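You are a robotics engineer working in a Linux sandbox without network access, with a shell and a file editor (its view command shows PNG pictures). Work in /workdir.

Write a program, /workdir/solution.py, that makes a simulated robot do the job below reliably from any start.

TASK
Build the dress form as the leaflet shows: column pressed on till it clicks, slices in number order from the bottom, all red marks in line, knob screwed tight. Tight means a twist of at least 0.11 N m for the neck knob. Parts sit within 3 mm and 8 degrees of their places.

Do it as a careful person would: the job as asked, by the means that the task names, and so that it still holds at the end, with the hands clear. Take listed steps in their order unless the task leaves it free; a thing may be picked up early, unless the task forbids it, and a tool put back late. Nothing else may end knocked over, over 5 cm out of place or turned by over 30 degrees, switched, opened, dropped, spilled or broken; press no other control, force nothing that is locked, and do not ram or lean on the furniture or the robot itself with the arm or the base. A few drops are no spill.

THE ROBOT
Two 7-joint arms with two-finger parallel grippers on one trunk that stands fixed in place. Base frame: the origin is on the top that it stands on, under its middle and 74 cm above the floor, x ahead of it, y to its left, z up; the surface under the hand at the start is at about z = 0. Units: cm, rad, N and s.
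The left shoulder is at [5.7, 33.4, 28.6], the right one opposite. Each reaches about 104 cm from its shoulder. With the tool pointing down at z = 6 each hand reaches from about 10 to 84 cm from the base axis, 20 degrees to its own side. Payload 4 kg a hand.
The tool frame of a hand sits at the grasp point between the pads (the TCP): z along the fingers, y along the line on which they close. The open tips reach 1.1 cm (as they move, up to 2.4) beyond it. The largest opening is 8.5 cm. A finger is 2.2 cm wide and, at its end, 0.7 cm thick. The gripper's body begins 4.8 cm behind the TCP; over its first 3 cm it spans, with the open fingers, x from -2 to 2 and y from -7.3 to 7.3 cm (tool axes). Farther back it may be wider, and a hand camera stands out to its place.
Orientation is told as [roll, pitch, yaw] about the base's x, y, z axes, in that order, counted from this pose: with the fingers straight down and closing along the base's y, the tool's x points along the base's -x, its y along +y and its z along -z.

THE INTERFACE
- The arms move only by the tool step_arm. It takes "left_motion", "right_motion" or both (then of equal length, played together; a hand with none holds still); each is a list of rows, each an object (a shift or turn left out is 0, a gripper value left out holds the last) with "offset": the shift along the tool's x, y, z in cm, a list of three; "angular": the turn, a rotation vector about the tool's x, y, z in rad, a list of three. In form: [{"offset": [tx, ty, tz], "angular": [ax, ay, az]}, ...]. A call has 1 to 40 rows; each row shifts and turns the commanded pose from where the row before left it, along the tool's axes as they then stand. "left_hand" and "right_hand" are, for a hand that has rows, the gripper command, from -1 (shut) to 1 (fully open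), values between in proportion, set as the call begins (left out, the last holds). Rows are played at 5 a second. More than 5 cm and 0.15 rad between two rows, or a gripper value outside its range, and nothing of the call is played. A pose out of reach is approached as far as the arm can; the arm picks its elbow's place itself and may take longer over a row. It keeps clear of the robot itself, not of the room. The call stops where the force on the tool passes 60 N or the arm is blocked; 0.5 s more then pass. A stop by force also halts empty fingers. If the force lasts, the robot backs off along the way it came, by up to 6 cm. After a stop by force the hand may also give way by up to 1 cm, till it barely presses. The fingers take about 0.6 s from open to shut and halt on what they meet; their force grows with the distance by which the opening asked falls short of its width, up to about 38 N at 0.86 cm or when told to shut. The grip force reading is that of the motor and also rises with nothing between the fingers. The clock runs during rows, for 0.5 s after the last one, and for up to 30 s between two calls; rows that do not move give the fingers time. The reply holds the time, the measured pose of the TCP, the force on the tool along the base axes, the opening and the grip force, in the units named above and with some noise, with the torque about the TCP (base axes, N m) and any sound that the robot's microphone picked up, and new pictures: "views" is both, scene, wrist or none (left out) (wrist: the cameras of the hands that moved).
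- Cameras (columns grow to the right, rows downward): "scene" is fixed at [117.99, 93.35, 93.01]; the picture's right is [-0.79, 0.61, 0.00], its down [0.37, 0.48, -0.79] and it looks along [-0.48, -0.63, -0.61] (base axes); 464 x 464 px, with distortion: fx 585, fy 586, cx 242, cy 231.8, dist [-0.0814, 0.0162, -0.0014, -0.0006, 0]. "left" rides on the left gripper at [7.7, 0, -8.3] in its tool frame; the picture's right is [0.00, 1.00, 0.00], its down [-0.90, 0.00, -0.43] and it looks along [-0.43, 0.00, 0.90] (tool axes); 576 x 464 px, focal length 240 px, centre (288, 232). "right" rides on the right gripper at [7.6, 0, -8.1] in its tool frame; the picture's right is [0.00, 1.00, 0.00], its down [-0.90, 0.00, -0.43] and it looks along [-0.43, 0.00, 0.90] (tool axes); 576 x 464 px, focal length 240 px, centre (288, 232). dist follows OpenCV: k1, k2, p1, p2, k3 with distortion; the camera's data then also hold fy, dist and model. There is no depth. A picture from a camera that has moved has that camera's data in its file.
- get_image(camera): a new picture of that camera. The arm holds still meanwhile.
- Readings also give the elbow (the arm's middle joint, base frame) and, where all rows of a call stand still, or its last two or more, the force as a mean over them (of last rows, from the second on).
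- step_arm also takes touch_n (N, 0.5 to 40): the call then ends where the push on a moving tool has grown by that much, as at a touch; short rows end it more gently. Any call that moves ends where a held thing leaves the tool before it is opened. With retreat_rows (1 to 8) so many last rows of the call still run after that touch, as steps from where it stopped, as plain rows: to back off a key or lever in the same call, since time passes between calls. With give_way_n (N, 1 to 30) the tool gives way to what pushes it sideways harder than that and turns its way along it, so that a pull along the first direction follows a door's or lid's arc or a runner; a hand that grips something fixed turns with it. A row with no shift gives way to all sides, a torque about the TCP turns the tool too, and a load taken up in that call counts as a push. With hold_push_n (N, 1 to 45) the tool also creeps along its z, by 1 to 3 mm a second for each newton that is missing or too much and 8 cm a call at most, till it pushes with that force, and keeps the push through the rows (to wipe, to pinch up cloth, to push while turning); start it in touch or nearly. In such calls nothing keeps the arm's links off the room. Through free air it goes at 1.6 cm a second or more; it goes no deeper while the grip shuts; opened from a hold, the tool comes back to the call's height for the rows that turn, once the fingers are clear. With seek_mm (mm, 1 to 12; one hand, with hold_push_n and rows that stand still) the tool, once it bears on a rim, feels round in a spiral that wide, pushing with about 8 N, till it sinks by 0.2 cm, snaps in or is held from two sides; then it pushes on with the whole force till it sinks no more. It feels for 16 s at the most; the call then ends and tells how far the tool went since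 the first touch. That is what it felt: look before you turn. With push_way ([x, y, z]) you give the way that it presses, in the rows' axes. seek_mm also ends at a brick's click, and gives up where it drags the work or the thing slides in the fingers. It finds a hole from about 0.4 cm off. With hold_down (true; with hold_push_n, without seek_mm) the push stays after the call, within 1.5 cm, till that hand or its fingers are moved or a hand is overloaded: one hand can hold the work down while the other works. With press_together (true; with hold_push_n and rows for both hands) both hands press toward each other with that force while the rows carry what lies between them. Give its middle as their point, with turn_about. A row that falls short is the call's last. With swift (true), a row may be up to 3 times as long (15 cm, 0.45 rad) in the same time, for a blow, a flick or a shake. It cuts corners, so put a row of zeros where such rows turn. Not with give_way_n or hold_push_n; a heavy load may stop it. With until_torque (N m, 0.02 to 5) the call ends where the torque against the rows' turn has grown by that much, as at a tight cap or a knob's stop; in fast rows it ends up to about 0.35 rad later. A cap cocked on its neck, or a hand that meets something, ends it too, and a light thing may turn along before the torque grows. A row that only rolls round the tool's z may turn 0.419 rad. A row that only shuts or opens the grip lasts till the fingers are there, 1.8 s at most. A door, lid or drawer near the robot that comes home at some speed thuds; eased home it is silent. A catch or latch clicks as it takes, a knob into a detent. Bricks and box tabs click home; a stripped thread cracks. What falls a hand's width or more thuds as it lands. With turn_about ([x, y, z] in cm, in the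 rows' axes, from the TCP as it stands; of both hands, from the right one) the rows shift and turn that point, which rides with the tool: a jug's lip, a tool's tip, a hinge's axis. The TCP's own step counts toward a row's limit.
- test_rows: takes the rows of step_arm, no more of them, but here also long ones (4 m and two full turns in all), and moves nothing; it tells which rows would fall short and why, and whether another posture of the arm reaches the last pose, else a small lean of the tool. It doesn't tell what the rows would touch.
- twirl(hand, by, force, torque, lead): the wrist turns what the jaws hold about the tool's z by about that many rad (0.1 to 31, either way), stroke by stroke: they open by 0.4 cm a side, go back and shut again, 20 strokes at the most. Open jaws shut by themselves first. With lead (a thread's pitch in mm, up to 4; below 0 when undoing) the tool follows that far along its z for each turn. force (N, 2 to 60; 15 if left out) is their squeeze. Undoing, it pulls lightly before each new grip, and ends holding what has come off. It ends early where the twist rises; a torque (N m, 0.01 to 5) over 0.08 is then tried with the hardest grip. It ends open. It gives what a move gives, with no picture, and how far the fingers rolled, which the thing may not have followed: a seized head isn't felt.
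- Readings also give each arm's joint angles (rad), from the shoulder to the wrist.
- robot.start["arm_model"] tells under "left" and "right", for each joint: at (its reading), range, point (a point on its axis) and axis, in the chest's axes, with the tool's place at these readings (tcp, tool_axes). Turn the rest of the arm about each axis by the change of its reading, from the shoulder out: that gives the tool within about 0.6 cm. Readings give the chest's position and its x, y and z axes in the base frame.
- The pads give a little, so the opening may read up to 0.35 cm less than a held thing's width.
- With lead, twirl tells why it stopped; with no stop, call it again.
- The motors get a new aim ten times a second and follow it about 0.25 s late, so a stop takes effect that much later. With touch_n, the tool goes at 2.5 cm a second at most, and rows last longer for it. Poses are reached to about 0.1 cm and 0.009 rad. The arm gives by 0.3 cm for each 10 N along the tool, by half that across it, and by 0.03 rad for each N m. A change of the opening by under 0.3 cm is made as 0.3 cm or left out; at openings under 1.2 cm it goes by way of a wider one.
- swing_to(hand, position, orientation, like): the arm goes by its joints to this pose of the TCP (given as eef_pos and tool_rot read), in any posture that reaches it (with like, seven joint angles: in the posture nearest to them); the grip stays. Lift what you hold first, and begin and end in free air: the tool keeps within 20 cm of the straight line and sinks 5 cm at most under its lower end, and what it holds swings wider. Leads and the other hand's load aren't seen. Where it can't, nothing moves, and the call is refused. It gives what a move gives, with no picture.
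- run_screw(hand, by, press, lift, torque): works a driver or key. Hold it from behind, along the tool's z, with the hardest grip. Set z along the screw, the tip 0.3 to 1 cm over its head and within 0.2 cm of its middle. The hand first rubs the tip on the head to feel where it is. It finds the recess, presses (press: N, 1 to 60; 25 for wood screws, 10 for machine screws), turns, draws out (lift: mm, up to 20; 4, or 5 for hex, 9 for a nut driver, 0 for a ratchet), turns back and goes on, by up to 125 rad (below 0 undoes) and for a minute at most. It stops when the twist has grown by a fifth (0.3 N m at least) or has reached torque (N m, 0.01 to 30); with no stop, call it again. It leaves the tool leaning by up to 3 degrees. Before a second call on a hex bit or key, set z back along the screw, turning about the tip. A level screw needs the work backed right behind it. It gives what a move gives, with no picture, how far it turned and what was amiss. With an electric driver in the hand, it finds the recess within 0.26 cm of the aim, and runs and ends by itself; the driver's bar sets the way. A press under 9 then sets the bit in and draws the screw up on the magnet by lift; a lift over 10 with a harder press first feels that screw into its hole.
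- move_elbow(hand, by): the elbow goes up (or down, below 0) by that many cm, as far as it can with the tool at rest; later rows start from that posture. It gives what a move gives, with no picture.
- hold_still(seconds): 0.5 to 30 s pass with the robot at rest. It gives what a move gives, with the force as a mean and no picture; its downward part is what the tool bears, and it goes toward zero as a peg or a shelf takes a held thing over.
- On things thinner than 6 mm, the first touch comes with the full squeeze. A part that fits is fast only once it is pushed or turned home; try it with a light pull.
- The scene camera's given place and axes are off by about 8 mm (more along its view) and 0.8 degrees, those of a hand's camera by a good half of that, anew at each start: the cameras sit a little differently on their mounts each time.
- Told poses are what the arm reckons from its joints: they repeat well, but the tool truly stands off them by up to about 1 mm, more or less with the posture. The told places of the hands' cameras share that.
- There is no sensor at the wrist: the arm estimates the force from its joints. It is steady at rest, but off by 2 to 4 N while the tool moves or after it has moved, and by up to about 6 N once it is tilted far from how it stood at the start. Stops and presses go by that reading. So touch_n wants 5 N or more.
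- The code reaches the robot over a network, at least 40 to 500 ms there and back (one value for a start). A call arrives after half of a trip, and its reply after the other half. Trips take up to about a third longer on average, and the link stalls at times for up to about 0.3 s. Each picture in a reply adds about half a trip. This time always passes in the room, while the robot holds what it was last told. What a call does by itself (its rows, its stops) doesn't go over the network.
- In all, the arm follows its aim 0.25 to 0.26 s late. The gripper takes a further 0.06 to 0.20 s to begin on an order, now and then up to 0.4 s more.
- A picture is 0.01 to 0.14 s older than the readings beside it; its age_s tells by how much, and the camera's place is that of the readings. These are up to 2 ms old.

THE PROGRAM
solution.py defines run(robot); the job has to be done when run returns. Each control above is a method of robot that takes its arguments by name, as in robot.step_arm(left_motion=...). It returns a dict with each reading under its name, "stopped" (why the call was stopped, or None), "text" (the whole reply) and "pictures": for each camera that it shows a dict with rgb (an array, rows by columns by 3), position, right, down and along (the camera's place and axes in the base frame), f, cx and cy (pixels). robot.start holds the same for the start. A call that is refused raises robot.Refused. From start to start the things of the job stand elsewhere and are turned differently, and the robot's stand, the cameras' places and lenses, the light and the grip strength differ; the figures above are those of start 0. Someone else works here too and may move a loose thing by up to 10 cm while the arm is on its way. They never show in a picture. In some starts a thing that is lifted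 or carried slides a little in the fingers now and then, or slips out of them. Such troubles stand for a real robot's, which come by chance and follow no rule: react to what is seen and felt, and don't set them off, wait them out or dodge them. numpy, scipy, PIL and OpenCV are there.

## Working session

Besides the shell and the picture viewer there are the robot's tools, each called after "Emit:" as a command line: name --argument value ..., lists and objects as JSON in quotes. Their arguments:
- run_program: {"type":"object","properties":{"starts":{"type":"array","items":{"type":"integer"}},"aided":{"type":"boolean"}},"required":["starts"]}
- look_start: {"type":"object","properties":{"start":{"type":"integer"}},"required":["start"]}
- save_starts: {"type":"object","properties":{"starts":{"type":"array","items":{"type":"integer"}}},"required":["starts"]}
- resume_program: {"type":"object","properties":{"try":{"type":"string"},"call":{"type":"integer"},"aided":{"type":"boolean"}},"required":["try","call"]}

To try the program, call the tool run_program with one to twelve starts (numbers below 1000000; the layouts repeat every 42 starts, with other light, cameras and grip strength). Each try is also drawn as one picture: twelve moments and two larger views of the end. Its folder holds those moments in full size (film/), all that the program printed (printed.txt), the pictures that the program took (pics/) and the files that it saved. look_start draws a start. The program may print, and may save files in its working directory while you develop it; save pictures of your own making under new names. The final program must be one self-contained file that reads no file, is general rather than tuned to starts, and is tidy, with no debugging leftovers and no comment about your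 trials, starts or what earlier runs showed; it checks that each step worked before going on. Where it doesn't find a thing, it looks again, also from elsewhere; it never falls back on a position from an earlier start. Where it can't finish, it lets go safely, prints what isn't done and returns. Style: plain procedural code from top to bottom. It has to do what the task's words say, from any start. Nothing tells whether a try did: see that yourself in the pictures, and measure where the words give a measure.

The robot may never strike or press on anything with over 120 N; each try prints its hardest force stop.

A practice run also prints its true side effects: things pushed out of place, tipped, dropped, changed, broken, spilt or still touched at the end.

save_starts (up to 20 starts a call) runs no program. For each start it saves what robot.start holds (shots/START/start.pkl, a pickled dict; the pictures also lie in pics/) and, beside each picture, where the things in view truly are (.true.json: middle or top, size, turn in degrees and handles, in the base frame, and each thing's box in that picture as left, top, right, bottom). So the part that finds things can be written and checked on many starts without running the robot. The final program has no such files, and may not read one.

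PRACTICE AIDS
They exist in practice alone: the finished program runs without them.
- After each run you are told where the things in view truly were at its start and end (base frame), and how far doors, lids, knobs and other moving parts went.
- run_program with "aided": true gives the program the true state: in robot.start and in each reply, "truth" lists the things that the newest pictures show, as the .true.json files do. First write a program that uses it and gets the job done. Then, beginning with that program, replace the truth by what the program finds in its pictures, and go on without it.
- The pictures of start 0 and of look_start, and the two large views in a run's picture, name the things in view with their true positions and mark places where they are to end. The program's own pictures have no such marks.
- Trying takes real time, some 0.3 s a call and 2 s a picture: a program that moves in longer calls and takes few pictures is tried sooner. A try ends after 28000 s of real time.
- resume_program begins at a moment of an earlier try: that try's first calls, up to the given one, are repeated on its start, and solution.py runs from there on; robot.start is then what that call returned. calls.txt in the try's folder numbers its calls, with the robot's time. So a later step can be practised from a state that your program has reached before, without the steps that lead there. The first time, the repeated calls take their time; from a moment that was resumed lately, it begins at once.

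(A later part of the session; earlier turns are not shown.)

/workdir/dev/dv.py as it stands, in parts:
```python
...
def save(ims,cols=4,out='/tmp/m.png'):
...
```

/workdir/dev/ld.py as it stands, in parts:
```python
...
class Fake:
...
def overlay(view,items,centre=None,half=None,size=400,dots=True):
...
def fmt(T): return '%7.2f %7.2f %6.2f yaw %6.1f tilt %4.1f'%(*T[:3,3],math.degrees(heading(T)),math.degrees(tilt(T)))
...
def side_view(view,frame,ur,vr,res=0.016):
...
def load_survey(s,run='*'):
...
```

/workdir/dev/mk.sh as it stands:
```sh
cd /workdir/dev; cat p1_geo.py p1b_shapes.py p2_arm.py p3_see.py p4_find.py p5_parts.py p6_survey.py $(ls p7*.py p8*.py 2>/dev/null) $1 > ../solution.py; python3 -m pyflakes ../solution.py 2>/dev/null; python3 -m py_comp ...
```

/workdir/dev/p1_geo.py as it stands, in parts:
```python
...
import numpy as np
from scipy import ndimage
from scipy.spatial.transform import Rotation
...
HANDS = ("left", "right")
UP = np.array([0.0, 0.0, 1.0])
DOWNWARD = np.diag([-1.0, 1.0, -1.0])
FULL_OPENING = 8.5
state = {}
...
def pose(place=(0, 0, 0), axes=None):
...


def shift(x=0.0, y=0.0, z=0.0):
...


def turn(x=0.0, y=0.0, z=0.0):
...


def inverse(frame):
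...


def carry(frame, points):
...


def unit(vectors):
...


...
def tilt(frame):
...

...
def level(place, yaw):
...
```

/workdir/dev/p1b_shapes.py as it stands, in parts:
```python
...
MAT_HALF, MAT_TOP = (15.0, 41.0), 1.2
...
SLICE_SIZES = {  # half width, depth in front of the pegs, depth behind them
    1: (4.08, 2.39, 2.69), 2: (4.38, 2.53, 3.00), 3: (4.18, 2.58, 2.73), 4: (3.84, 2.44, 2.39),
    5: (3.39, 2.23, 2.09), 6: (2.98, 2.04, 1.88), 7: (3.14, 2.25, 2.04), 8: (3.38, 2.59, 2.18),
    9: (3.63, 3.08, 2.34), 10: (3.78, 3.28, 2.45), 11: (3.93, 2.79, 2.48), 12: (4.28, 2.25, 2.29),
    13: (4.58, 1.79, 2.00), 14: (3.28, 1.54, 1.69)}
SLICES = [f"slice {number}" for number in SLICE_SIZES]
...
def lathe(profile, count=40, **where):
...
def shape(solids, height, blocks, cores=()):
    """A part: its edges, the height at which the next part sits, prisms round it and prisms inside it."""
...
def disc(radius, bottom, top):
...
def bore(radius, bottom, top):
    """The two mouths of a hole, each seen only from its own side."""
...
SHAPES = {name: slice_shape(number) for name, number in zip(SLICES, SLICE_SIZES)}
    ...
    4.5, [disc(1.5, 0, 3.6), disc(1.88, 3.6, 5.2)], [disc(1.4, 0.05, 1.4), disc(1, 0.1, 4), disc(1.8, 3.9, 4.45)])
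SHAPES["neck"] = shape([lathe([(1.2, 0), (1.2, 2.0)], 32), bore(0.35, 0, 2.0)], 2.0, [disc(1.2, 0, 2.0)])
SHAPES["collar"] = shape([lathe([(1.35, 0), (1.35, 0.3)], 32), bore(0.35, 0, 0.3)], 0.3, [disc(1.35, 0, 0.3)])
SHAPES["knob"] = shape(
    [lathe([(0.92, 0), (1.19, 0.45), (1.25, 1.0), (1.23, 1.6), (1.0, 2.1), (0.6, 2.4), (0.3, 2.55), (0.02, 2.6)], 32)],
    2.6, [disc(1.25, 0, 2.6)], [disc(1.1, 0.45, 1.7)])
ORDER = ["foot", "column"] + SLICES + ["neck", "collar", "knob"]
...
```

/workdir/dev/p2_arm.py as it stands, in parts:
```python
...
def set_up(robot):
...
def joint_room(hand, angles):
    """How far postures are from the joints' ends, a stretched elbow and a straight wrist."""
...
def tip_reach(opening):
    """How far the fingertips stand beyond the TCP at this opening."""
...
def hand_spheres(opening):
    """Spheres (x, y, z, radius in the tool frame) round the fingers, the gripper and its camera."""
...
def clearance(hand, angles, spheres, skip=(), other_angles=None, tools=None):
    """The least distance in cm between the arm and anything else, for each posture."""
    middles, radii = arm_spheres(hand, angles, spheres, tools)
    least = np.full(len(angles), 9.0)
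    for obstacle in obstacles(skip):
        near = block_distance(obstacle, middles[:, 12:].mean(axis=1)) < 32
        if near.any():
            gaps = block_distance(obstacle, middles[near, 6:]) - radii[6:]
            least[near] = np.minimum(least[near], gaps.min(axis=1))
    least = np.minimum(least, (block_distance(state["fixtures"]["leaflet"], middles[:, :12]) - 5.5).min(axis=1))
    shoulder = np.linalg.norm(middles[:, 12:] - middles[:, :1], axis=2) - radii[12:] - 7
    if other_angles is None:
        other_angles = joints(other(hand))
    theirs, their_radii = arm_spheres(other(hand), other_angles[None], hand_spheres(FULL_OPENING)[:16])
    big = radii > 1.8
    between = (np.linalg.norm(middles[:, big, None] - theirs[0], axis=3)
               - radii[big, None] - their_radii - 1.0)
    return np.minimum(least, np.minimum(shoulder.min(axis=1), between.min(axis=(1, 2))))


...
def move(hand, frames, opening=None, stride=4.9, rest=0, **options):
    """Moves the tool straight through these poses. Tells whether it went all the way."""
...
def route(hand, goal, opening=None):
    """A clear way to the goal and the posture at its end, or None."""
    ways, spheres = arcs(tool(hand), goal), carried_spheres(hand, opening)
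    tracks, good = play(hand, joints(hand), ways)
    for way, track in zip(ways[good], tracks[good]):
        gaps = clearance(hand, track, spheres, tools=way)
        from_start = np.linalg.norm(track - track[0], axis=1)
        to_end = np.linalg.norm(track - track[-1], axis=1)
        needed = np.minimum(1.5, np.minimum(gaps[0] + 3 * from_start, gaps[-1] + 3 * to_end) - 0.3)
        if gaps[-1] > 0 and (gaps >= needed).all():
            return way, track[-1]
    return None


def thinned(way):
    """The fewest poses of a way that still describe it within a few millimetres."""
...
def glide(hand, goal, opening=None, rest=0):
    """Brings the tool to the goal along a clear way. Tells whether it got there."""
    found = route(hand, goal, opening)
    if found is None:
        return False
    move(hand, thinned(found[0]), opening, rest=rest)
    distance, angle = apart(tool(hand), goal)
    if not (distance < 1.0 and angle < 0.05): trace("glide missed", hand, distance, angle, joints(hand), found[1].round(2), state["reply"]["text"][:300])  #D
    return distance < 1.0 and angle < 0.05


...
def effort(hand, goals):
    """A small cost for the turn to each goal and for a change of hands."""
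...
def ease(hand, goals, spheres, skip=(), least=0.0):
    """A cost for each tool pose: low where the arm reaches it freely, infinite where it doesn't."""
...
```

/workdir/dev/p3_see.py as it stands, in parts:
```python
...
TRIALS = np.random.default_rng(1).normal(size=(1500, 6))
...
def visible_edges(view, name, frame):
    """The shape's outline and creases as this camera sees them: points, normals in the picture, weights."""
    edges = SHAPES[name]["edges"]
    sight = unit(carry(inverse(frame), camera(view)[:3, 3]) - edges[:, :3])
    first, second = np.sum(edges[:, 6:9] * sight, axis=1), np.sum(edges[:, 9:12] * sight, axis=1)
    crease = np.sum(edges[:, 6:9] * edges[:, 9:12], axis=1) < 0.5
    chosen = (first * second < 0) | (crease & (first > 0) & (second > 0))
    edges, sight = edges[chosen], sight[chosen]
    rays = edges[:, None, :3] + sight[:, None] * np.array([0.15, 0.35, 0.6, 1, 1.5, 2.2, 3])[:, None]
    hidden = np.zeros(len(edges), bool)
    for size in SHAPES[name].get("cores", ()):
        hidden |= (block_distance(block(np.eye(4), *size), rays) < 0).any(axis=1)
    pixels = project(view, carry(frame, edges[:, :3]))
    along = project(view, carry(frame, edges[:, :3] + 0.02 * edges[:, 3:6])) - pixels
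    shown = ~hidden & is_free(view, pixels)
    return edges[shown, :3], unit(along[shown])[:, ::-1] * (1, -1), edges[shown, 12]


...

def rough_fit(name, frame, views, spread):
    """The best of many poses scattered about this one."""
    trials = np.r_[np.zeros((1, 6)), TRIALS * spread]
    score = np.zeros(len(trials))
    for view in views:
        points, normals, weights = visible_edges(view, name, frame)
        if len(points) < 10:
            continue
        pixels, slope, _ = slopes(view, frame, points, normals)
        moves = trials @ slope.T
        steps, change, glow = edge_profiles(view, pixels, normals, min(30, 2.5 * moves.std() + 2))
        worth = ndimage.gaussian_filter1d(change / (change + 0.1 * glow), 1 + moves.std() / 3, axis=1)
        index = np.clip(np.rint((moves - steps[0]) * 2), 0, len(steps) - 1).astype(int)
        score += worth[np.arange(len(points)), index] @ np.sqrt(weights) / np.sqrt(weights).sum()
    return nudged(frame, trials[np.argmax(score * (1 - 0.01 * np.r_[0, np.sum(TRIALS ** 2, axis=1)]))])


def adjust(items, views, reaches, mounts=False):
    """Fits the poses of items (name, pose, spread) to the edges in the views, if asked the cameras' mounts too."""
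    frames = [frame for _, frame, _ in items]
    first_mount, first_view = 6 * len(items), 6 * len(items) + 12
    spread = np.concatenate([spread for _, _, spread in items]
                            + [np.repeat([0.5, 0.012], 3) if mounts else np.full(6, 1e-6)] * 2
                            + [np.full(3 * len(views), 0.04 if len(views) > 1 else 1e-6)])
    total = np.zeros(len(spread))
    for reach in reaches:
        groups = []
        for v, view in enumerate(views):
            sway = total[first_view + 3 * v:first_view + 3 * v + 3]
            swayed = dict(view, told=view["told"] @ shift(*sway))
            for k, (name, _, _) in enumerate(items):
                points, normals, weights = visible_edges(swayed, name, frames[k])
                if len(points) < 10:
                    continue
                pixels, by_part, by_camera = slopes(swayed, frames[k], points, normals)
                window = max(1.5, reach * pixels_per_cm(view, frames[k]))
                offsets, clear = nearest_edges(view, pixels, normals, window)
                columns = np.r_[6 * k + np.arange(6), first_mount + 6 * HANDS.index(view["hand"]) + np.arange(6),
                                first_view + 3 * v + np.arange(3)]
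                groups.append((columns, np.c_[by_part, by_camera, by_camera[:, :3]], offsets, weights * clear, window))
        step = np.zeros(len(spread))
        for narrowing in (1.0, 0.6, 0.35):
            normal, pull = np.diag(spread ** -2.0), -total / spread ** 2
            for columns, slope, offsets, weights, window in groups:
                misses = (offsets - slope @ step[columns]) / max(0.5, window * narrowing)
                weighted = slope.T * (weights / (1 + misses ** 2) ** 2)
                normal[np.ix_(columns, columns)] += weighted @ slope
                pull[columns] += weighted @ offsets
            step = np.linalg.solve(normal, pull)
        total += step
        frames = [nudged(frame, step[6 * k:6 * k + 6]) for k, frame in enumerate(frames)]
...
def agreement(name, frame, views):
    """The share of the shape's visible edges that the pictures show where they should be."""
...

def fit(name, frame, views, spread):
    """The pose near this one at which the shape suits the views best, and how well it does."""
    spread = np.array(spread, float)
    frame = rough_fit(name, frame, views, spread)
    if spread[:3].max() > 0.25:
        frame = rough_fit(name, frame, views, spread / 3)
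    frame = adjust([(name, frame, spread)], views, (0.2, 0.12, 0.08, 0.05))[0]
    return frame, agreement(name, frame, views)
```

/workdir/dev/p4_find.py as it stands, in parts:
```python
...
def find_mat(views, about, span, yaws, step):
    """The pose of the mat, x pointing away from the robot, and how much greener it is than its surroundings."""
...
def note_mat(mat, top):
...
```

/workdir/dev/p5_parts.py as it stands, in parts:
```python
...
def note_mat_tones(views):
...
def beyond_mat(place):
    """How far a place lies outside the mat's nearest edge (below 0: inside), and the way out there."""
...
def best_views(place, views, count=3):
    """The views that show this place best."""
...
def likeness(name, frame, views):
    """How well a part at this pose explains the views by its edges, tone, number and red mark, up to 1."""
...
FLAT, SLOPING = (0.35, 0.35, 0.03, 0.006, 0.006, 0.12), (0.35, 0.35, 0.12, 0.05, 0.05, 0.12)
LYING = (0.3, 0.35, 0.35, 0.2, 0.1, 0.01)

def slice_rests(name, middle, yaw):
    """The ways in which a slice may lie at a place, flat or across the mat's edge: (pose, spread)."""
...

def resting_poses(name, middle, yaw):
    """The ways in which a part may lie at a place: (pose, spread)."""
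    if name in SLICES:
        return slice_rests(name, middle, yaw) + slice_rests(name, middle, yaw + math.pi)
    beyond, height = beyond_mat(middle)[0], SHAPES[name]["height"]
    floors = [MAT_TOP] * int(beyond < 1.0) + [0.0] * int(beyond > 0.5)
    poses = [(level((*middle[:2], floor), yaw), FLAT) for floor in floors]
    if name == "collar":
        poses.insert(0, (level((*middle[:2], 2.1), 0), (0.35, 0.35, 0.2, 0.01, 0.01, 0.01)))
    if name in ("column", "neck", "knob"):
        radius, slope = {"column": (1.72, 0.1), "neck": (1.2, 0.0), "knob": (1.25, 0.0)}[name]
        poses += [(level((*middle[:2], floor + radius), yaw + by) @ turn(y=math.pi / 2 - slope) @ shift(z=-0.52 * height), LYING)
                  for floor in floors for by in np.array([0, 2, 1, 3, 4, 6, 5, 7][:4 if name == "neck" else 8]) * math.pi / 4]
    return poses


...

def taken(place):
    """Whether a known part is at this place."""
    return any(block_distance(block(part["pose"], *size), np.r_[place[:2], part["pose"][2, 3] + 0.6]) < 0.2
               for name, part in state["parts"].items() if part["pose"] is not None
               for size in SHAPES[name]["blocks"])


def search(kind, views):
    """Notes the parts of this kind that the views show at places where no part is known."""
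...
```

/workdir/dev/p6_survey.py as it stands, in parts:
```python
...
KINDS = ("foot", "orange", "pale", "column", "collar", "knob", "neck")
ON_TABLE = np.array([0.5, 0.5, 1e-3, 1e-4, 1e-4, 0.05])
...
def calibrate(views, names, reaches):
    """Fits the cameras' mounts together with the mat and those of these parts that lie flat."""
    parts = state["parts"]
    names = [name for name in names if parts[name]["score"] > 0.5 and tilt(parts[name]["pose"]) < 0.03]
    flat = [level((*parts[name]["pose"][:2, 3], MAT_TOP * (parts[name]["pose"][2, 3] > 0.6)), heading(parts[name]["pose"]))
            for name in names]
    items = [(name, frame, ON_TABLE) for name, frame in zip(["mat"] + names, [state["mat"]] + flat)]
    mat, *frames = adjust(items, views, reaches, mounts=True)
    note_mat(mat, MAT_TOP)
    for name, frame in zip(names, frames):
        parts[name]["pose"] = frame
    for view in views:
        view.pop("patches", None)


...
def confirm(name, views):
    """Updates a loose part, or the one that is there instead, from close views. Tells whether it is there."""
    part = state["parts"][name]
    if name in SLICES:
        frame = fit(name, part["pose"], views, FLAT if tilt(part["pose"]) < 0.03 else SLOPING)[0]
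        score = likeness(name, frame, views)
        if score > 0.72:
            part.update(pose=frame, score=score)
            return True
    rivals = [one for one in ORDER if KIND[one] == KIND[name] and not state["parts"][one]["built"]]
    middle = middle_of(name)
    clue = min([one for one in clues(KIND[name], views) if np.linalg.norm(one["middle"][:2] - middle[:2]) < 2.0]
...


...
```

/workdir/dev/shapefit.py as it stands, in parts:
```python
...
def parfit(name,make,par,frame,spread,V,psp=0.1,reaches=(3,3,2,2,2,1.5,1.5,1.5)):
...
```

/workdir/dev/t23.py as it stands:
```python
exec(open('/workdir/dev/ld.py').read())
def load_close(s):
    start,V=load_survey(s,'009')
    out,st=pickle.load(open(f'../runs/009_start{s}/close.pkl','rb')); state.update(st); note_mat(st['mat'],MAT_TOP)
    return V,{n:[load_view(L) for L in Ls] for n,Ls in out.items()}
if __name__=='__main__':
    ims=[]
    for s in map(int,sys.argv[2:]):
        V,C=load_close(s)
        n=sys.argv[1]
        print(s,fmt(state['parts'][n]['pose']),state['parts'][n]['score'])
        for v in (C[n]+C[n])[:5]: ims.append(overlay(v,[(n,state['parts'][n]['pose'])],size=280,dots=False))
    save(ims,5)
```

```bash
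cd /workdir/dev; python3 - <<'EOF'
import re
def sub(f,a,b,n=1):
    s=open(f).read(); assert s.count(a)>=1,(f,a); open(f,'w').write(s.replace(a,b) if n==0 else s.replace(a,b,n))
sub('p1_geo.py','from scipy import ndimage','from scipy import linalg, ndimage')
sub('p1b_shapes.py','lathe([(1.2, 0), (1.2, 2.0)], 32), bore(0.35, 0, 2.0)]','lathe([(1.2, 0.04), (1.2, 1.96)], 32), bore(0.33, 0, 2.0)]')
sub('p1b_shapes.py','lathe([(1.35, 0), (1.35, 0.3)], 32), bore(0.35, 0, 0.3)], 0.3','lathe([(1.33, 0.04), (1.33, 0.32)], 32), bore(0.35, 0, 0.36)], 0.36')
sub('p1b_shapes.py','''(0.3, 2.55), (0.02, 2.6)], 32)],
    2.6,''','''(0.3, 2.55), (0.02, 2.6)], 32),
     bore(0.33, 0, 1)[:16]], 2.6,''')
sub('p2_arm.py','middles[:, :12]) - 5.5','middles[:, 2:12]) - 5.5')
sub('p2_arm.py','''    for way, track in zip(ways[good], tracks[good]):
        gaps = clearance(hand, track, spheres, tools=way)
''','''    good &= joint_room(hand, tracks[:, -1]) > 0.04
    narrow = None
    for way, track in zip(ways[good], tracks[good]):
        gaps = clearance(hand, track, spheres, tools=way)
''')
sub('p2_arm.py','''            return way, track[-1]
    return None''','''            return way
        if narrow is None and gaps[-1] > 0 and (gaps >= np.minimum(needed, min(0.7, gaps[0] - 0.1))).all():
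            narrow = way
    return narrow''')
sub('p2_arm.py','"""A clear way to the goal and the posture at its end, or None."""','"""A clear way to the goal, or None."""')
sub('p2_arm.py','''    found = route(hand, goal, opening)
    if found is None:
        return False
    move(hand, thinned(found[0]), opening, rest=rest)''','''    way = route(hand, goal, opening)
    if way is None:
        return False
    move(hand, thinned(way), opening, rest=rest)''')
sub('p2_arm.py','found[1].round(2), ','')
# scatter matrices
sub('p3_see.py','''def rough_fit(name, frame, views, spread):
    """The best of many poses scattered about this one."""
    trials = np.r_[np.zeros((1, 6)), TRIALS * spread]''','''def scatter(name, frame, sizes, axes=np.eye(3)):
    """How a pose may be off, as a matrix: by these shifts along the axes and turns about the part's middle."""
    local = frame[:3, :3].T @ axes
    spread = linalg.block_diag(local, local) * sizes
    spread[:3] += np.cross((0, 0, SHAPES[name]["height"] / 2), spread[3:].T).T
    return spread


def rough_fit(name, frame, views, spread):
    """The best of many poses scattered about this one."""
    trials = np.r_[np.zeros((1, 6)), TRIALS @ spread.T]''')
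sub('p3_see.py','''    spread = np.concatenate([spread for _, _, spread in items]
                            + [np.repeat([0.5, 0.012], 3) if mounts else np.full(6, 1e-6)] * 2
                            + [np.full(3 * len(views), 0.04 if len(views) > 1 else 1e-6)])
    total = np.zeros(len(spread))
''','''    cameras = np.r_[np.tile(np.repeat([0.5, 0.012] if mounts else [1e-6, 1e-6], 3), 2),
                    np.full(3 * len(views), 0.04 if len(views) > 1 else 1e-6)]
    prior = linalg.block_diag(*[np.linalg.inv(spread @ spread.T) for _, _, spread in items], np.diag(cameras ** -2.0))
    total = np.zeros(len(prior))
''')
sub('p3_see.py','step = np.zeros(len(spread))','step = np.zeros(len(prior))')
sub('p3_see.py','normal, pull = np.diag(spread ** -2.0), -total / spread ** 2','normal, pull = prior.copy(), -prior @ total')
sub('p3_see.py','''def fit(name, frame, views, spread):
    """The pose near this one at which the shape suits the views best, and how well it does."""
    spread = np.array(spread, float)
    frame = rough_fit(name, frame, views, spread)
    if spread[:3].max() > 0.25:
        frame = rough_fit(name, frame, views, spread / 3)
    frame = adjust([(name, frame, spread)], views, (0.2, 0.12, 0.08, 0.05))[0]
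    return frame, agreement(name, frame, views)''','''def fit(name, frame, views, sizes, axes=np.eye(3)):
    """The pose near this one at which the shape suits the views best."""
    spread = scatter(name, frame, sizes, axes)
    frame = rough_fit(name, frame, views, spread)
    if max(sizes[:3]) > 0.25:
        frame = rough_fit(name, frame, views, spread / 3)
    return adjust([(name, frame, spread)], views, (0.2, 0.12, 0.08, 0.05))[0]''')
sub('p5_parts.py','LYING = (0.3, 0.35, 0.35, 0.2, 0.1, 0.01)','LYING, LEANING = (0.35, 0.35, 0.1, 0.05, 0.05, 0.2), (0.35, 0.35, 0.3, 0.15, 0.15, 0.2)')
s=open('p5_parts.py').read()
a=s.index('def resting_poses'); b=s.index('def taken')
s=s[:a]+'''def lowered(name, middle, axes):
    """The pose of a part with these axes that has sunk at this place onto the mat or the table."""
    frame = shift(*middle[:2]) @ axes @ shift(z=-SHAPES[name]["height"] / 2)
    points = carry(frame, SHAPES[name]["edges"][:, :3])
    on_mat = (np.abs(carry(inverse(state["mat"]), points)[:, :2]) < np.subtract(MAT_HALF, 0.2)).all(axis=1)
    return shift(z=np.max(MAT_TOP * on_mat - points[:, 2])) @ frame


def resting_poses(name, middle, yaw):
    """The ways in which a part may lie at a place, the likeliest first: (pose, spread)."""
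    if name in SLICES:
        return slice_rests(name, middle, yaw) + slice_rests(name, middle, yaw + math.pi)
    beyond, height = beyond_mat(middle)[0], SHAPES[name]["height"]
    floors = [MAT_TOP] * int(beyond < 1.0) + [0.0] * int(beyond > 0.5)
    poses = [(level((*middle[:2], floor), yaw), FLAT) for floor in floors]
    if name == "collar":
        poses.insert(0, (level((*middle[:2], 2.1), 0), (0.35, 0.35, 0.2, 0.01, 0.01, 0.01)))
    if name == "knob":
        poses += [(level((*middle[:2], floor + height), 0) @ turn(y=math.pi), (0.35, 0.35, 0.05, 0.05, 0.05, 0.01))
                  for floor in floors]
    if name in ("column", "neck", "knob"):
        radius, slope = {"column": (1.72, 0.1), "neck": (1.2, 0.0), "knob": (1.25, 0.0)}[name]
        yaws = yaw + np.array([0, 4, 2, 6, 1, 5, 3, 7]) * math.pi / 4
        poses += [(level((*middle[:2], floor + radius), one) @ turn(y=math.pi / 2 - slope) @ shift(z=-0.52 * height), LYING)
                  for floor in floors for one in yaws[::2 if name == "neck" else 1]]
        if abs(beyond) < 2.5:
            poses += [(lowered(name, middle, turn(z=one) @ turn(y=lean)), LEANING)
                      for one in yaws for lean in (1.15, 1.85, 0.6)]
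    return poses


def spun(name, frame, views):
    """The fit of the foot or the column after finding how it is turned about its own axis."""
    frame = max((frame @ turn(z=by) for by in np.arange(0, 2 * math.pi, 0.09)), key=lambda one: likeness(name, one, views))
    return fit(name, frame, views, (0.05, 0.05, 0.03, 0.01, 0.01, 0.06), frame[:3, :3])


def explain(names, clue, views):
    """Which of these like parts suits a clue best: (score, name, pose)."""
    def size_miss(name):
        return np.abs(np.sort(np.ptp(SHAPES[name]["skin"], axis=0)[:2]) + 0.3 - clue["size"]).sum()

    best, views = (0.0, None, None), best_views(clue["middle"], views)
    for name in sorted(names, key=size_miss) if views else ():
        for start, spread in resting_poses(name, clue["middle"], clue["heading"]):
            if spread == LEANING and best[0] > 0.7:
                break
            frame = fit(name, start, views, spread)
            best = max(best, (likeness(name, frame, views) - 0.05 * (spread == LEANING), name, frame),
                       key=lambda one: one[0])
        if best[0] > 0.76:
            break
    score, name, frame = best
    if name in ("foot", "column"):
        frame = spun(name, frame, views)
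        score = likeness(name, frame, views)
    return score, name, frame


'''+s[b:]
open('p5_parts.py','w').write(s)
sub('p6_survey.py','items = [(name, frame, ON_TABLE) for name, frame in zip(["mat"] + names, [state["mat"]] + flat)]','items = [(name, frame, np.diag(ON_TABLE)) for name, frame in zip(["mat"] + names, [state["mat"]] + flat)]')
sub('p6_survey.py','FLAT if tilt(part["pose"]) < 0.03 else SLOPING)[0]','FLAT if tilt(part["pose"]) < 0.03 else SLOPING)')
EOF
cat > t26.py <<'EOF'
__name__='x'
exec(open('t23.py').read())
ims=[]
for s in (5,13,16,18,19):
    V,C=load_close(s)
    for n in ('column','neck','collar','knob'):
        t=time.time(); ok=confirm(n,C[n][:2]); print(s,n,ok,fmt(state['parts'][n]['pose']),round(time.time()-t,1))
        ims.append(overlay(C[n][1],[(n,state['parts'][n]['pose'])],size=250))
save(ims,4)
EOF
OMP_NUM_THREADS=1 python3 t26.py
```

```text
   0.0 confirm column column 0.72
5 column True   65.33    2.00   1.24 yaw   90.0 tilt  0.4 0.9
   0.0 confirm neck neck 0.82
5 neck True   49.27  -33.81   1.20 yaw  -13.1 tilt  0.3 0.3
   0.0 confirm collar collar 0.79
5 collar True   42.92    1.98   2.17 yaw    0.3 tilt  0.4 0.3
   0.0 confirm knob knob 0.62
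5 knob True   62.32   47.82   1.15 yaw   53.3 tilt 87.7 0.6
   0.0 confirm column column 0.78
13 column True   59.19    7.45   2.67 yaw   21.1 tilt 83.5 0.9
   0.0 confirm neck neck 0.9
13 neck True   63.35  -25.59   1.18 yaw   32.6 tilt  0.3 0.4
   0.0 confirm collar collar 0.8
13 collar True   37.71    6.98   2.17 yaw    0.4 tilt  0.4 0.4
   0.0 confirm knob knob 0.79
13 knob True   53.24   51.70   2.57 yaw  179.5 tilt 178.8 0.5
   0.0 confirm column column 0.73
16 column True   57.11   -5.65   2.60 yaw -154.1 tilt 84.2 1.1
   0.0 confirm neck neck 0.76
16 neck True   64.50  -37.66   1.13 yaw  126.0 tilt 89.3 0.5
   0.0 confirm collar collar 0.77
16 collar True   37.80    7.13   2.17 yaw    0.3 tilt  0.4 0.5
   0.0 confirm knob knob 0.91
16 knob True   36.17   38.79   1.19 yaw  -69.9 tilt  0.1 0.5
   0.0 confirm column column 0.83
18 column True   26.98   15.44   2.67 yaw  -39.2 tilt 83.5 0.9
   0.0 confirm neck neck 0.9
18 neck True   77.40  -13.26   1.21 yaw  -72.0 tilt  0.1 0.5
   0.0 confirm collar collar 0.81
18 collar True   39.52   -7.15   2.15 yaw    0.3 tilt  0.4 0.4
   0.0 confirm knob knob 0.88
18 knob True   18.24   31.70  -0.01 yaw    5.0 tilt  0.1 0.4
   0.0 confirm column column 0.67
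19 column True   67.66   -4.64   1.37 yaw -178.9 tilt 66.2 1.8
   0.0 confirm neck neck 0.65
19 neck True   61.57  -32.97   1.20 yaw   10.4 tilt  0.0 0.9
   0.0 confirm collar collar 0.78
19 collar True   37.89    7.03   2.13 yaw    0.3 tilt  0.5 0.4
   0.0 confirm knob knob 0.89
19 knob True   55.64   46.32   1.21 yaw  -85.0 tilt  0.4 0.4
```

View /tmp/m.png

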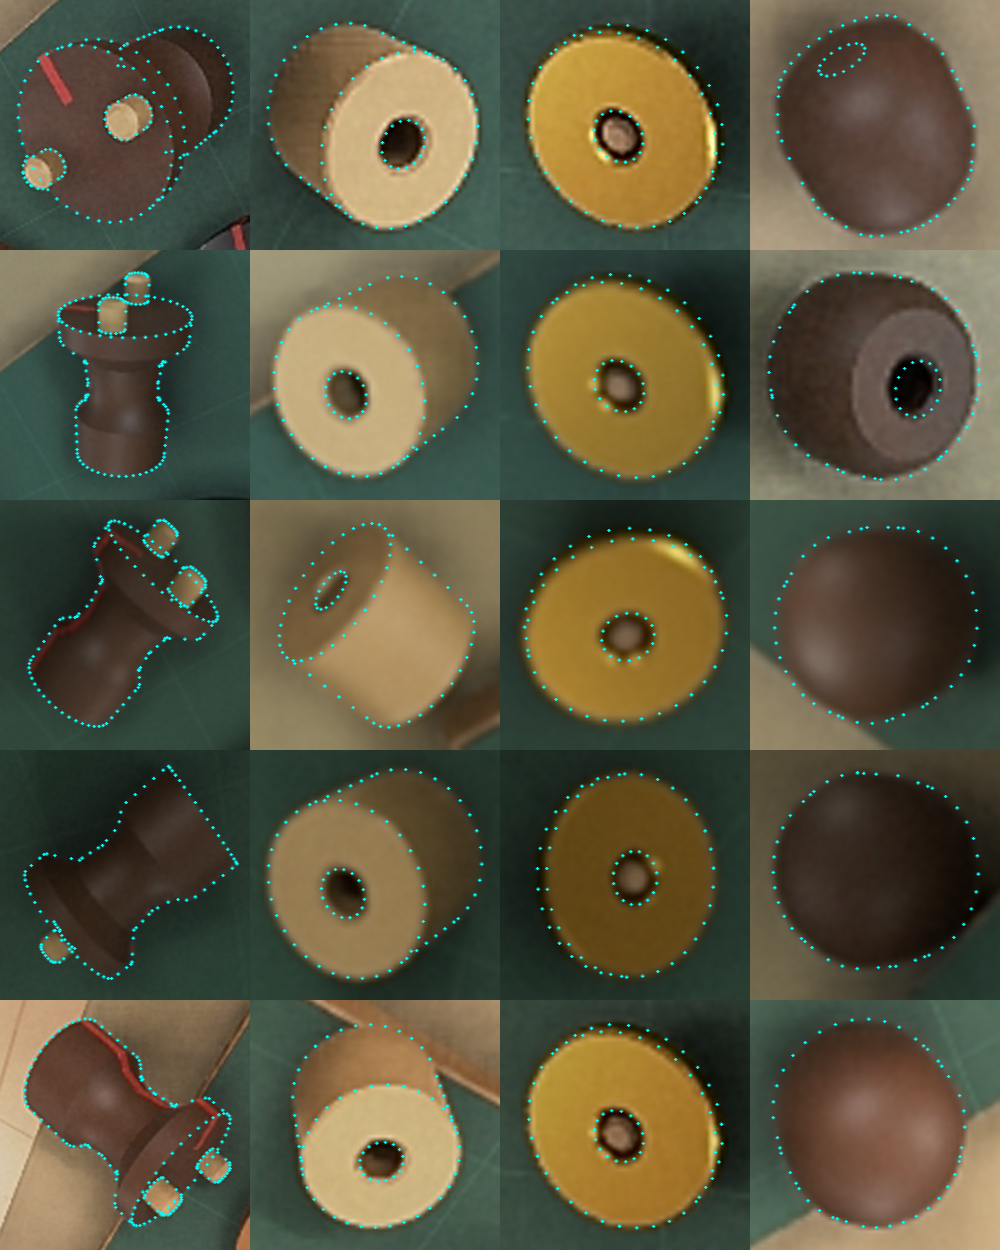

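```bash
cd /workdir/dev; cat > t27.py <<'EOF'
__name__='x'
exec(open('t23.py').read()); exec(open('shapefit.py').read())
ims=[]
base=SHAPES['knob']
for s in (13,16,18,19):
    SHAPES['knob']=base
    V,C=load_close(s); confirm('knob',C['knob'][:2])
    mk=lambda p: shape([lathe([(p[0],0),(p[1],.4),(p[2],0.9),(p[3],1.5),(p[4],2.0),(p[5],2.3),(p[6],p[7])],32),bore(.33,0,1)[:16]],2.6,[],base['cores'])
    f=state['parts']['knob']['pose']
    r=parfit('knob',mk,[.92,1.19,1.25,1.23,1.05,.75,.3,2.55],f,[.1,.1,.03,.02,.02,.01],C['knob'])
    ims+=[side_view(v,r,(-1.8,1.8),(-.6,3.3),0.014) for v in C['knob'][2:]]
SHAPES['knob']=base
V,C=load_close(5)
for v in C['knob']:
    ims.append(overlay(v,[('knob',state['parts']['knob']['pose'])],size=260,half=35,dots=False))
save(ims,6)
EOF
OMP_NUM_THREADS=1 python3 t27.py | grep knob
```

```text
   0.0 confirm knob knob 0.79
knob [0.83 1.17 1.25 1.25 1.07 0.81 0.31 2.56]   53.24   51.68   2.49 yaw  179.5 tilt 178.8 [np.float64(0.88), np.float64(0.85), np.float64(0.73), np.float64(0.52), np.float64(0.59)]
   0.0 confirm knob knob 0.91
knob [0.95 1.19 1.22 1.23 1.01 0.64 0.31 2.56]   36.17   38.80   1.23 yaw  -69.9 tilt  0.4 [np.float64(0.94), np.float64(0.9), np.float64(0.79), np.float64(0.82), np.float64(0.85)]
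   0.0 confirm knob knob 0.88
knob [0.9  1.18 1.23 1.23 1.02 0.64 0.31 2.51]   18.24   31.70   0.03 yaw    5.0 tilt  0.3 [np.float64(0.84), np.float64(0.89), np.float64(0.67), np.float64(0.59), np.float64(0.61)]
   0.0 confirm knob knob 0.89
knob [0.94 1.19 1.24 1.24 1.03 0.67 0.28 2.51]   55.63   46.34   1.25 yaw  -85.0 tilt  0.8 [np.float64(0.87), np.float64(0.89), np.float64(0.88), np.float64(0.83), np.float64(0.9)]
```

View /tmp/m.png

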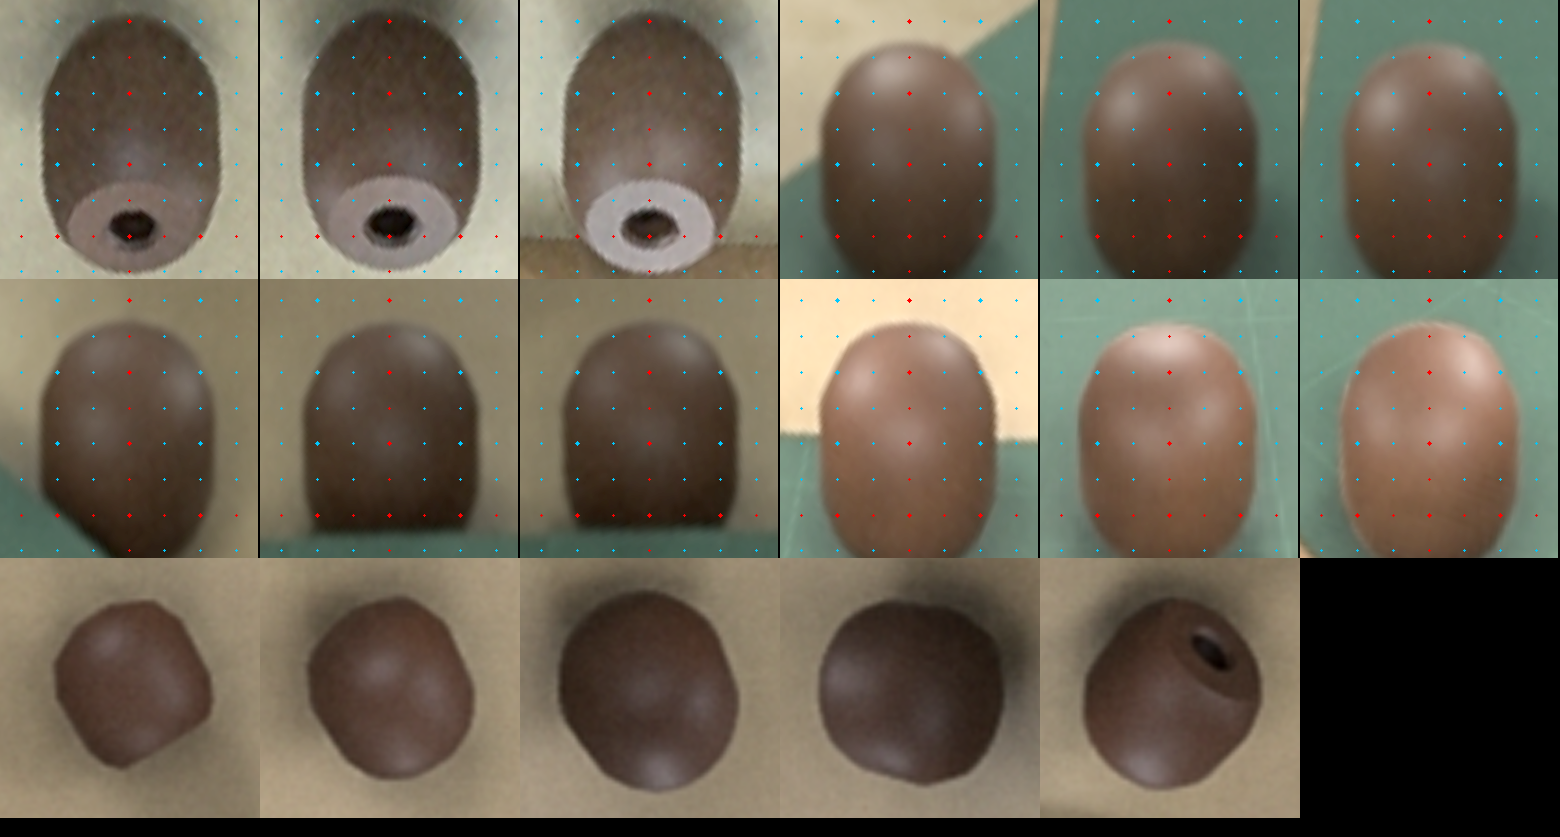

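```bash
cd /workdir/dev; cat > t27.py <<'EOF'
__name__='x'
exec(open('t23.py').read()); exec(open('shapefit.py').read())
ims=[]
base=SHAPES['knob']
V,C=load_close(5); confirm('knob',C['knob'][:2])
f=state['parts']['knob']['pose']@shift(z=2.55)@turn(y=math.pi)
f=fit('knob',f,C['knob'],LEANING); print('knob',fmt(f),agreement('knob',f,C['knob']))
mk=lambda p: shape([lathe([(p[0],0),(p[1],p[2]),(p[1],p[3]),(p[4],p[5]),(p[6],p[7])],32),bore(.33,0,1)[:16]],2.6,[],base['cores'])
r=parfit('knob',mk,[.92,1.25,.5,1.6,.9,2.25,.3,2.55],f,[.1,.1,.1,.05,.05,.01],C['knob'])
ims+=[side_view(v,r,(-1.8,1.8),(-.6,3.3),0.008) for v in C['knob'][:2]]
ims+=[overlay(v,[('knob',r)],size=450) for v in C['knob'][:1]]
save(ims,6)
EOF
OMP_NUM_THREADS=1 python3 t27.py | grep knob
```

```text
   0.0 confirm knob knob 0.62
knob   62.34   49.98   1.26 yaw -151.7 tilt 91.3 0.6899396570469812
knob [0.94 1.23 0.5  1.56 0.99 2.04 0.37 2.37]   62.33   49.93   1.24 yaw  175.2 tilt 89.8 [np.float64(0.87), np.float64(0.95), np.float64(0.82), np.float64(0.69), np.float64(0.67)]
```

View /tmp/m.png

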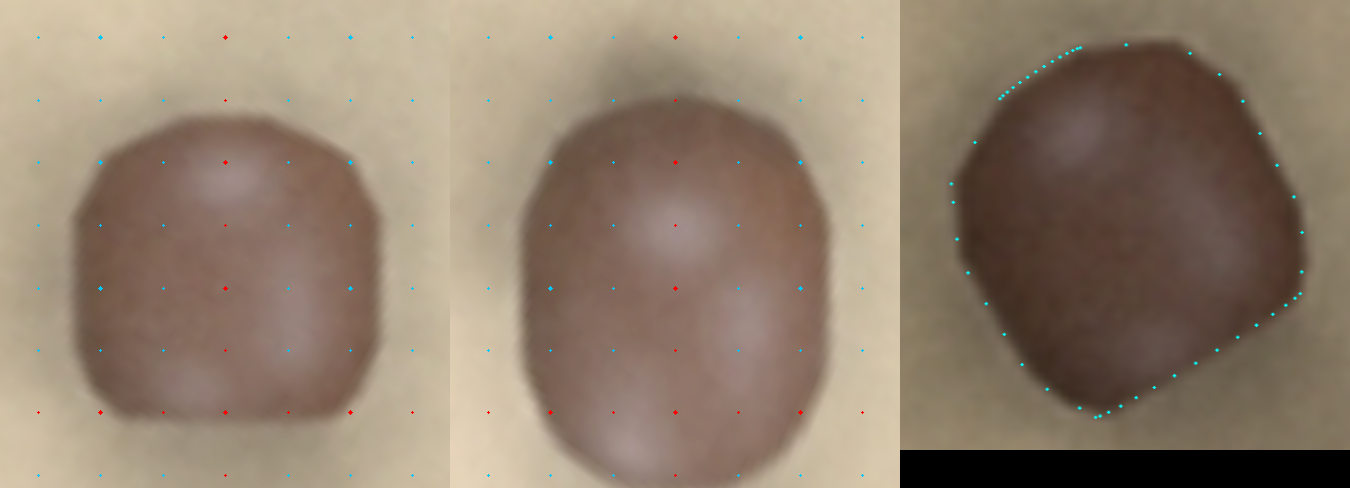

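```bash
cd /workdir/dev; cat > sub.py <<'EOF'
def sub(f,a,b,n=1):
    s=open(f).read(); assert s.count(a)>=1,(f,a); open(f,'w').write(s.replace(a,b) if n==0 else s.replace(a,b,n))
def between(f,a,b,new):
    s=open(f).read(); i=s.index(a); j=s.index(b,i) if b else len(s); open(f,'w').write(s[:i]+new+s[j:])
EOF
python3 - <<'EOF'
from sub import *
between('p1b_shapes.py','SHAPES["knob"]','ORDER =','''SHAPES["knob"] = shape([lathe([(0.92, 0), (1.24, 0.5), (1.24, 1.6), (1.0, 2.08), (0.35, 2.4)], 32), bore(0.33, 0, 1)[:16]],
                       2.4, [disc(1.25, 0, 2.4)], [disc(1.1, 0.45, 1.7)])
''')
sub('p3_see.py','edges[:, 9:12], axis=1) < 0.5','edges[:, 9:12], axis=1) < 0.6')
EOF
OMP_NUM_THREADS=1 python3 t26.py | grep knob
cat > p7_grip.py <<'EOF'


# ---------------------------------------------------------------- choosing a grip

ROUND_GRIPS = {  # height of the gripped place, width there, how far the fingertips may pass it
    "column": (4.2, 3.76, (0.9, 0.45)), "neck": (1.2, 2.4, (0.7, 0.35)),
    "collar": (0.2, 2.66, (0.3, 0.1)), "knob": (1.25, 2.48, (0.75, 0.35))}
ANY_WAY_ROUND = ("neck", "collar", "knob")
STEEPEST, STRAIGHT = 1.0, 0.33
HOVER_RISE, HOVER_BACK, APPROACH = 5.3, 8.0, 6.0


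def grip_at(place, spin, lean, depth, width, slide=0.0, roll=0.0):
    """The tool's pose in a part's frame when the fingers close on this place."""
    return (shift(*place) @ turn(z=spin) @ turn(y=lean) @ turn(x=roll) @ pose(axes=DOWNWARD)
            @ shift(slide, 0, depth - tip_reach(width)))


def slice_grips(name, frame):
    """Ways to grip a slice: (tool pose in its frame, width, cost)."""
    half_width, front, back = SLICE_SIZES[SLICES.index(name) + 1]
    sides = [((0, (back - front) / 2, 0.6), spin, front + back, 0.0) for spin in (0, math.pi)]
    if half_width < 3.9:
        sides += [((0, 0, 0.6), spin, 2 * half_width, 1.5) for spin in (math.pi / 2, -math.pi / 2)]
    return [(grip_at(place, spin, lean, depth, width, slide, roll), width,
             cost + 2 * (0.4 - depth) + 1.5 * abs(lean) + 0.7 * abs(slide) + 5 * abs(roll))
            for place, spin, width, cost in sides for lean in (0, -0.12, 0.12, -0.3, 0.3) for depth in (0.4, 0.15, -0.1)
            for slide in (0, -0.6, 0.6) for roll in ((0, -0.15, 0.15) if tilt(frame) > 0.1 else (0,))]


def round_grips(name, frame):
    """Ways to grip a turned part, across its axis or from end to end: (tool pose in its frame, width, cost)."""
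    height, width, depths = ROUND_GRIPS[name]
    upward = math.atan2(frame[2, 1], frame[2, 0]) if math.sin(tilt(frame)) > 0.2 else 0.0
    grips = []
    for spin in upward + np.arange(12) * math.pi / 6:
        for lean in (0, -0.15, 0.15, -0.3, 0.3, -0.7, 0.7, -0.85, 0.85, -1.57, 1.57, -2.3, 2.3):
            grips += [(grip_at((0, 0, height), spin, lean, depth, width), width,
                       depths[0] - depth + 1.5 * abs(lean) + 2 * abs((frame @ turn(z=spin))[2, 1])) for depth in depths]
    if name in ("neck", "knob"):
        length = SHAPES[name]["height"]
        grips += [(shift(z=length / 2) @ turn(z=upward + spin) @ turn(y=math.pi / 2)
                   @ grip_at((0, 0, 0), side * math.pi / 2, 0, 0.7, length), length, 3.0)
                  for spin in (0, -0.4, 0.4) for side in (-1, 1)]
    return grips


def slant(grip):
    """The angle between the fingers and the part's axis."""
    return math.acos(np.clip(-grip[2, 2], -1, 1))


def last_built():
    return [name for name in ORDER if state["parts"][name]["built"]][-1]


def seat_of(name):
    """Where a part is to sit, going by the last one that is in place."""
    below = last_built()
    height = sum(SHAPES[one]["height"] for one in ORDER[ORDER.index(below):ORDER.index(name)])
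    return state["parts"][below]["pose"] @ shift(z=height)


def seats(name):
    return np.array([seat_of(name) @ turn(z=k * math.pi / 4) for k in range(8 if name in ANY_WAY_ROUND else 1)])


def hover(frames):
    """Tool poses above and behind these, from which the camera sees the held part and its seat."""
    result = frames.copy()
    result[..., :3, 3] += HOVER_RISE * UP - HOVER_BACK * unit(frames[..., :3, 0] * (1, 1, 0))
    return result


def seating_costs(hand, name, grips, width):
    """For each grip and each seat, the cost of bringing the part there."""
    goals = (seats(name)[None] @ grips[:, None]).reshape(-1, 4, 4)
    spheres = np.vstack([hand_spheres(width), hand_spheres(min(FULL_OPENING, width + 1.2))])
    cost = ease(hand, goals, spheres, [name], -0.05 if name == "collar" else 0.1)
    good = np.isfinite(cost)
    if good.any():
        cost[good] += ease(hand, hover(goals[good]), spheres, [name]) / 2
    return cost.reshape(len(grips), -1)


def grip_plans(name, to_seat):
    """Grips for a part where it lies, the best first: (cost, hand, part's pose, grip, width, opening, final)."""
    frames = [state["parts"][name]["pose"]]
    if name == "neck":
        frames.append(frames[0] @ shift(z=SHAPES[name]["height"]) @ turn(y=math.pi))
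    plans = []
    for frame in frames:
        options = [option for option in (slice_grips if name in SLICES else round_grips)(name, frame)
                   if slant(frame @ option[0]) < STEEPEST]
        for width in {option[1] for option in options}:
            grips, _, costs = map(np.array, zip(*[option for option in options if option[1] == width]))
            for hand in HANDS:
                plans += plans_at_width(hand, name, frame, grips, width, costs, to_seat)
    return sorted(plans, key=lambda plan: plan[0])


def plans_at_width(hand, name, frame, grips, width, costs, to_seat):
    goals, slants = frame @ grips, np.array([slant(grip) for grip in grips])
    openings = np.minimum(FULL_OPENING, width + np.array([0.65, 1.2] if name in SLICES else [0.65, 1.2, 2.0]))
    taking = np.array([ease(hand, goals, np.vstack([hand_spheres(width), hand_spheres(opening)]), [name], 0.08)
                       + 0.4 / (opening - width) for opening in openings])
    costs = costs + taking.min(axis=0) + effort(hand, goals)
    good = np.isfinite(costs)
    if good.any():
        costs[good] += ease(hand, goals[good] @ shift(z=-APPROACH), hand_spheres(openings[-1])) / 2
    seating = np.full(len(grips), np.inf)
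    straight = np.isfinite(costs) & (slants < STRAIGHT) & to_seat
    if straight.any():
        seating[straight] = seating_costs(hand, name, grips[straight], width).min(axis=1)
    costs += np.where(np.isfinite(seating), seating, np.where(slants < STEEPEST, 8, 14))
    return [(costs[k], hand, frame, grips[k], width, openings[taking[:, k].argmin()], np.isfinite(seating[k]))
            for k in np.argsort(costs)[:4] if np.isfinite(costs[k])]
EOF
cat > t28.py <<'EOF'
exec(open('/workdir/dev/ld.py').read())
def offline_survey(s,run='*'):
    start,V=load_survey(s,run)
    view=[v for v in V if not v['hand']][-1]; views=[v for v in V if v['hand']]
    mat, contrast = find_mat([view], shift(50), 40, np.arange(-1.57, 1.57, 0.05), 1.0)
    note_mat(find_mat([view], mat, 3, np.arange(-0.05, 0.051, 0.01), 0.3)[0], 7)
    note_mat(find_mat(views, state["mat"], 4, np.arange(-0.05, 0.051, 0.01), 0.3)[0], MAT_TOP)
    note_mat_tones(views)
    calibrate(views, [], (1.0, 1.0, 0.6, 0.3, 0.2, 0.1))
    search("foot", views)
    calibrate(views, ["foot"], (0.5, 0.3, 0.2, 0.1, 0.05))
    for kind in KINDS: search(kind, views)
    calibrate(views, ["foot"] + SLICES, (0.2, 0.1, 0.05, 0.05))
    state['parts']['foot']['built']=True
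    state['reply']=start
    return start,views
if __name__=='__main__':
  for s in map(int,sys.argv[1:]):
    f=f'/tmp/sv{s}.pkl'
    if not os.path.exists(f):
        start,_=offline_survey(s); pickle.dump((start,{k:state[k] for k in ('parts','mount','mat','tone')}),open(f,'wb'))
    start,st=pickle.load(open(f,'rb')); set_up(Fake(start)); state.update(st); note_mat(st['mat'],MAT_TOP)
    out=[];t=time.time()
    for n in ORDER[1:]:
        p=state['parts'][n]
        if p['pose'] is None: out.append(n+':MISSING')
        else:
            P=grip_plans(n,True)
            if not P: out.append(f'{n}:NONE(tilt {tilt(p["pose"]):.2f})')
            elif P[0][0]>2.2 or p['score']<0.55: out.append(f'{n}:{P[0][0]:.1f}{P[0][1][0]}{"" if P[0][6] else "*"} s{slant(P[0][3]):.1f} t{tilt(p["pose"]):.1f} q{p["score"]:.2f}')
        p['pose']=seat_of(n); p['built']=True
    print(s,'%.0fs'%(time.time()-t),' | '.join(out),flush=True)
EOF
ls ../runs/*/log.pkl | tr '\n' ' '
```

```text
   0.0 confirm knob knob 0.92
5 knob True   62.34   49.98   1.20 yaw   28.8 tilt 90.6 0.5
   0.0 confirm knob knob 0.83
13 knob True   53.19   51.72   2.38 yaw  179.6 tilt 179.5 0.5
   0.0 confirm knob knob 0.87
16 knob True   36.17   38.79   1.19 yaw  -69.1 tilt  0.1 0.6
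   0.0 confirm knob knob 0.82
18 knob True   18.24   31.69   0.01 yaw    1.6 tilt  0.3 0.4
   0.0 confirm knob knob 0.83
19 knob True   55.64   46.33   1.20 yaw  -85.5 tilt  0.4 0.4
../runs/005_start0/log.pkl ../runs/006_start14/log.pkl ../runs/007_start7/log.pkl ../runs/008_start0/log.pkl ../runs/008_start1/log.pkl ../runs/008_start12/log.pkl ../runs/008_start13/log.pkl ../runs/008_start15/log.pkl ../runs/008_start16/log.pkl ../runs/008_start18/log.pkl ../runs/008_start19/log.pkl ../runs/008_start2/log.pkl ../runs/008_start4/log.pkl ../runs/008_start5/log.pkl ../runs/008_start9/log.pkl ../runs/009_start0/log.pkl ../runs/009_start13/log.pkl ../runs/009_start16/log.pkl ../runs/009_start18/log.pkl ../runs/009_start19/log.pkl ../runs/009_start5/log.pkl 
```

```bash
cd /workdir/dev; sed -i "s/start,_=offline_survey(s);/start,_=offline_survey(s,'008');/" t28.py; (OMP_NUM_THREADS=1 python3 t28.py 0 1 2 4 5 9 > /tmp/a.txt 2>&1 &  OMP_NUM_THREADS=1 python3 t28.py 12 13 15 16 18 19 > /tmp/b.txt 2>&1; wait); cat /tmp/a.txt /tmp/b.txt
```

```text
0 11s column:9.4l* s0.7 t1.4 q0.82 | slice 6:MISSING | slice 12:MISSING | neck:10.0r* s0.7 t1.6 q0.64 | knob:MISSING
1 13s column:9.8l* s0.7 t1.5 q0.78 | slice 5:2.8r s0.1 t0.0 q0.90 | slice 6:NONE(tilt 0.25) | neck:NONE(tilt 1.60)
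2 12s column:9.7l* s0.8 t1.8 q0.57 | slice 3:3.9l s0.3 t0.3 q0.82
4 12s column:9.3r* s0.7 t1.5 q0.73 | slice 4:0.7r s0.0 t0.0 q0.54 | slice 8:NONE(tilt 0.33) | neck:10.2l* s0.8 t1.5 q0.68
5 14s knob:10.1l* s0.7 t1.6 q0.91
9 13s column:9.3r* s0.7 t1.5 q0.43 | slice 6:3.5r s0.3 t0.0 q0.87 | slice 7:2.4l s0.3 t0.0 q0.74 | neck:NONE(tilt 1.54)
12 13s column:16.6l* s1.6 t1.8 q0.80 | slice 3:NONE(tilt 0.00)
13 14s column:16.6r* s1.6 t1.4 q0.72
15 12s column:16.8l* s1.6 t1.4 q0.60 | neck:10.2r* s0.8 t1.6 q0.71
16 11s column:9.3l* s0.7 t1.5 q0.52 | slice 12:10.2l* s0.3 t0.5 q0.56 | neck:10.3r* s0.8 t1.5 q0.75 | collar:1.1r s0.0 t0.0 q0.52
18 13s column:10.0l* s0.7 t1.5 q0.77 | slice 7:3.8l s0.3 t0.5 q0.67 | slice 8:NONE(tilt 0.35) | knob:NONE(tilt 0.00)
19 12s column:9.3l* s0.7 t1.2 q0.78 | slice 6:MISSING | knob:MISSING
```

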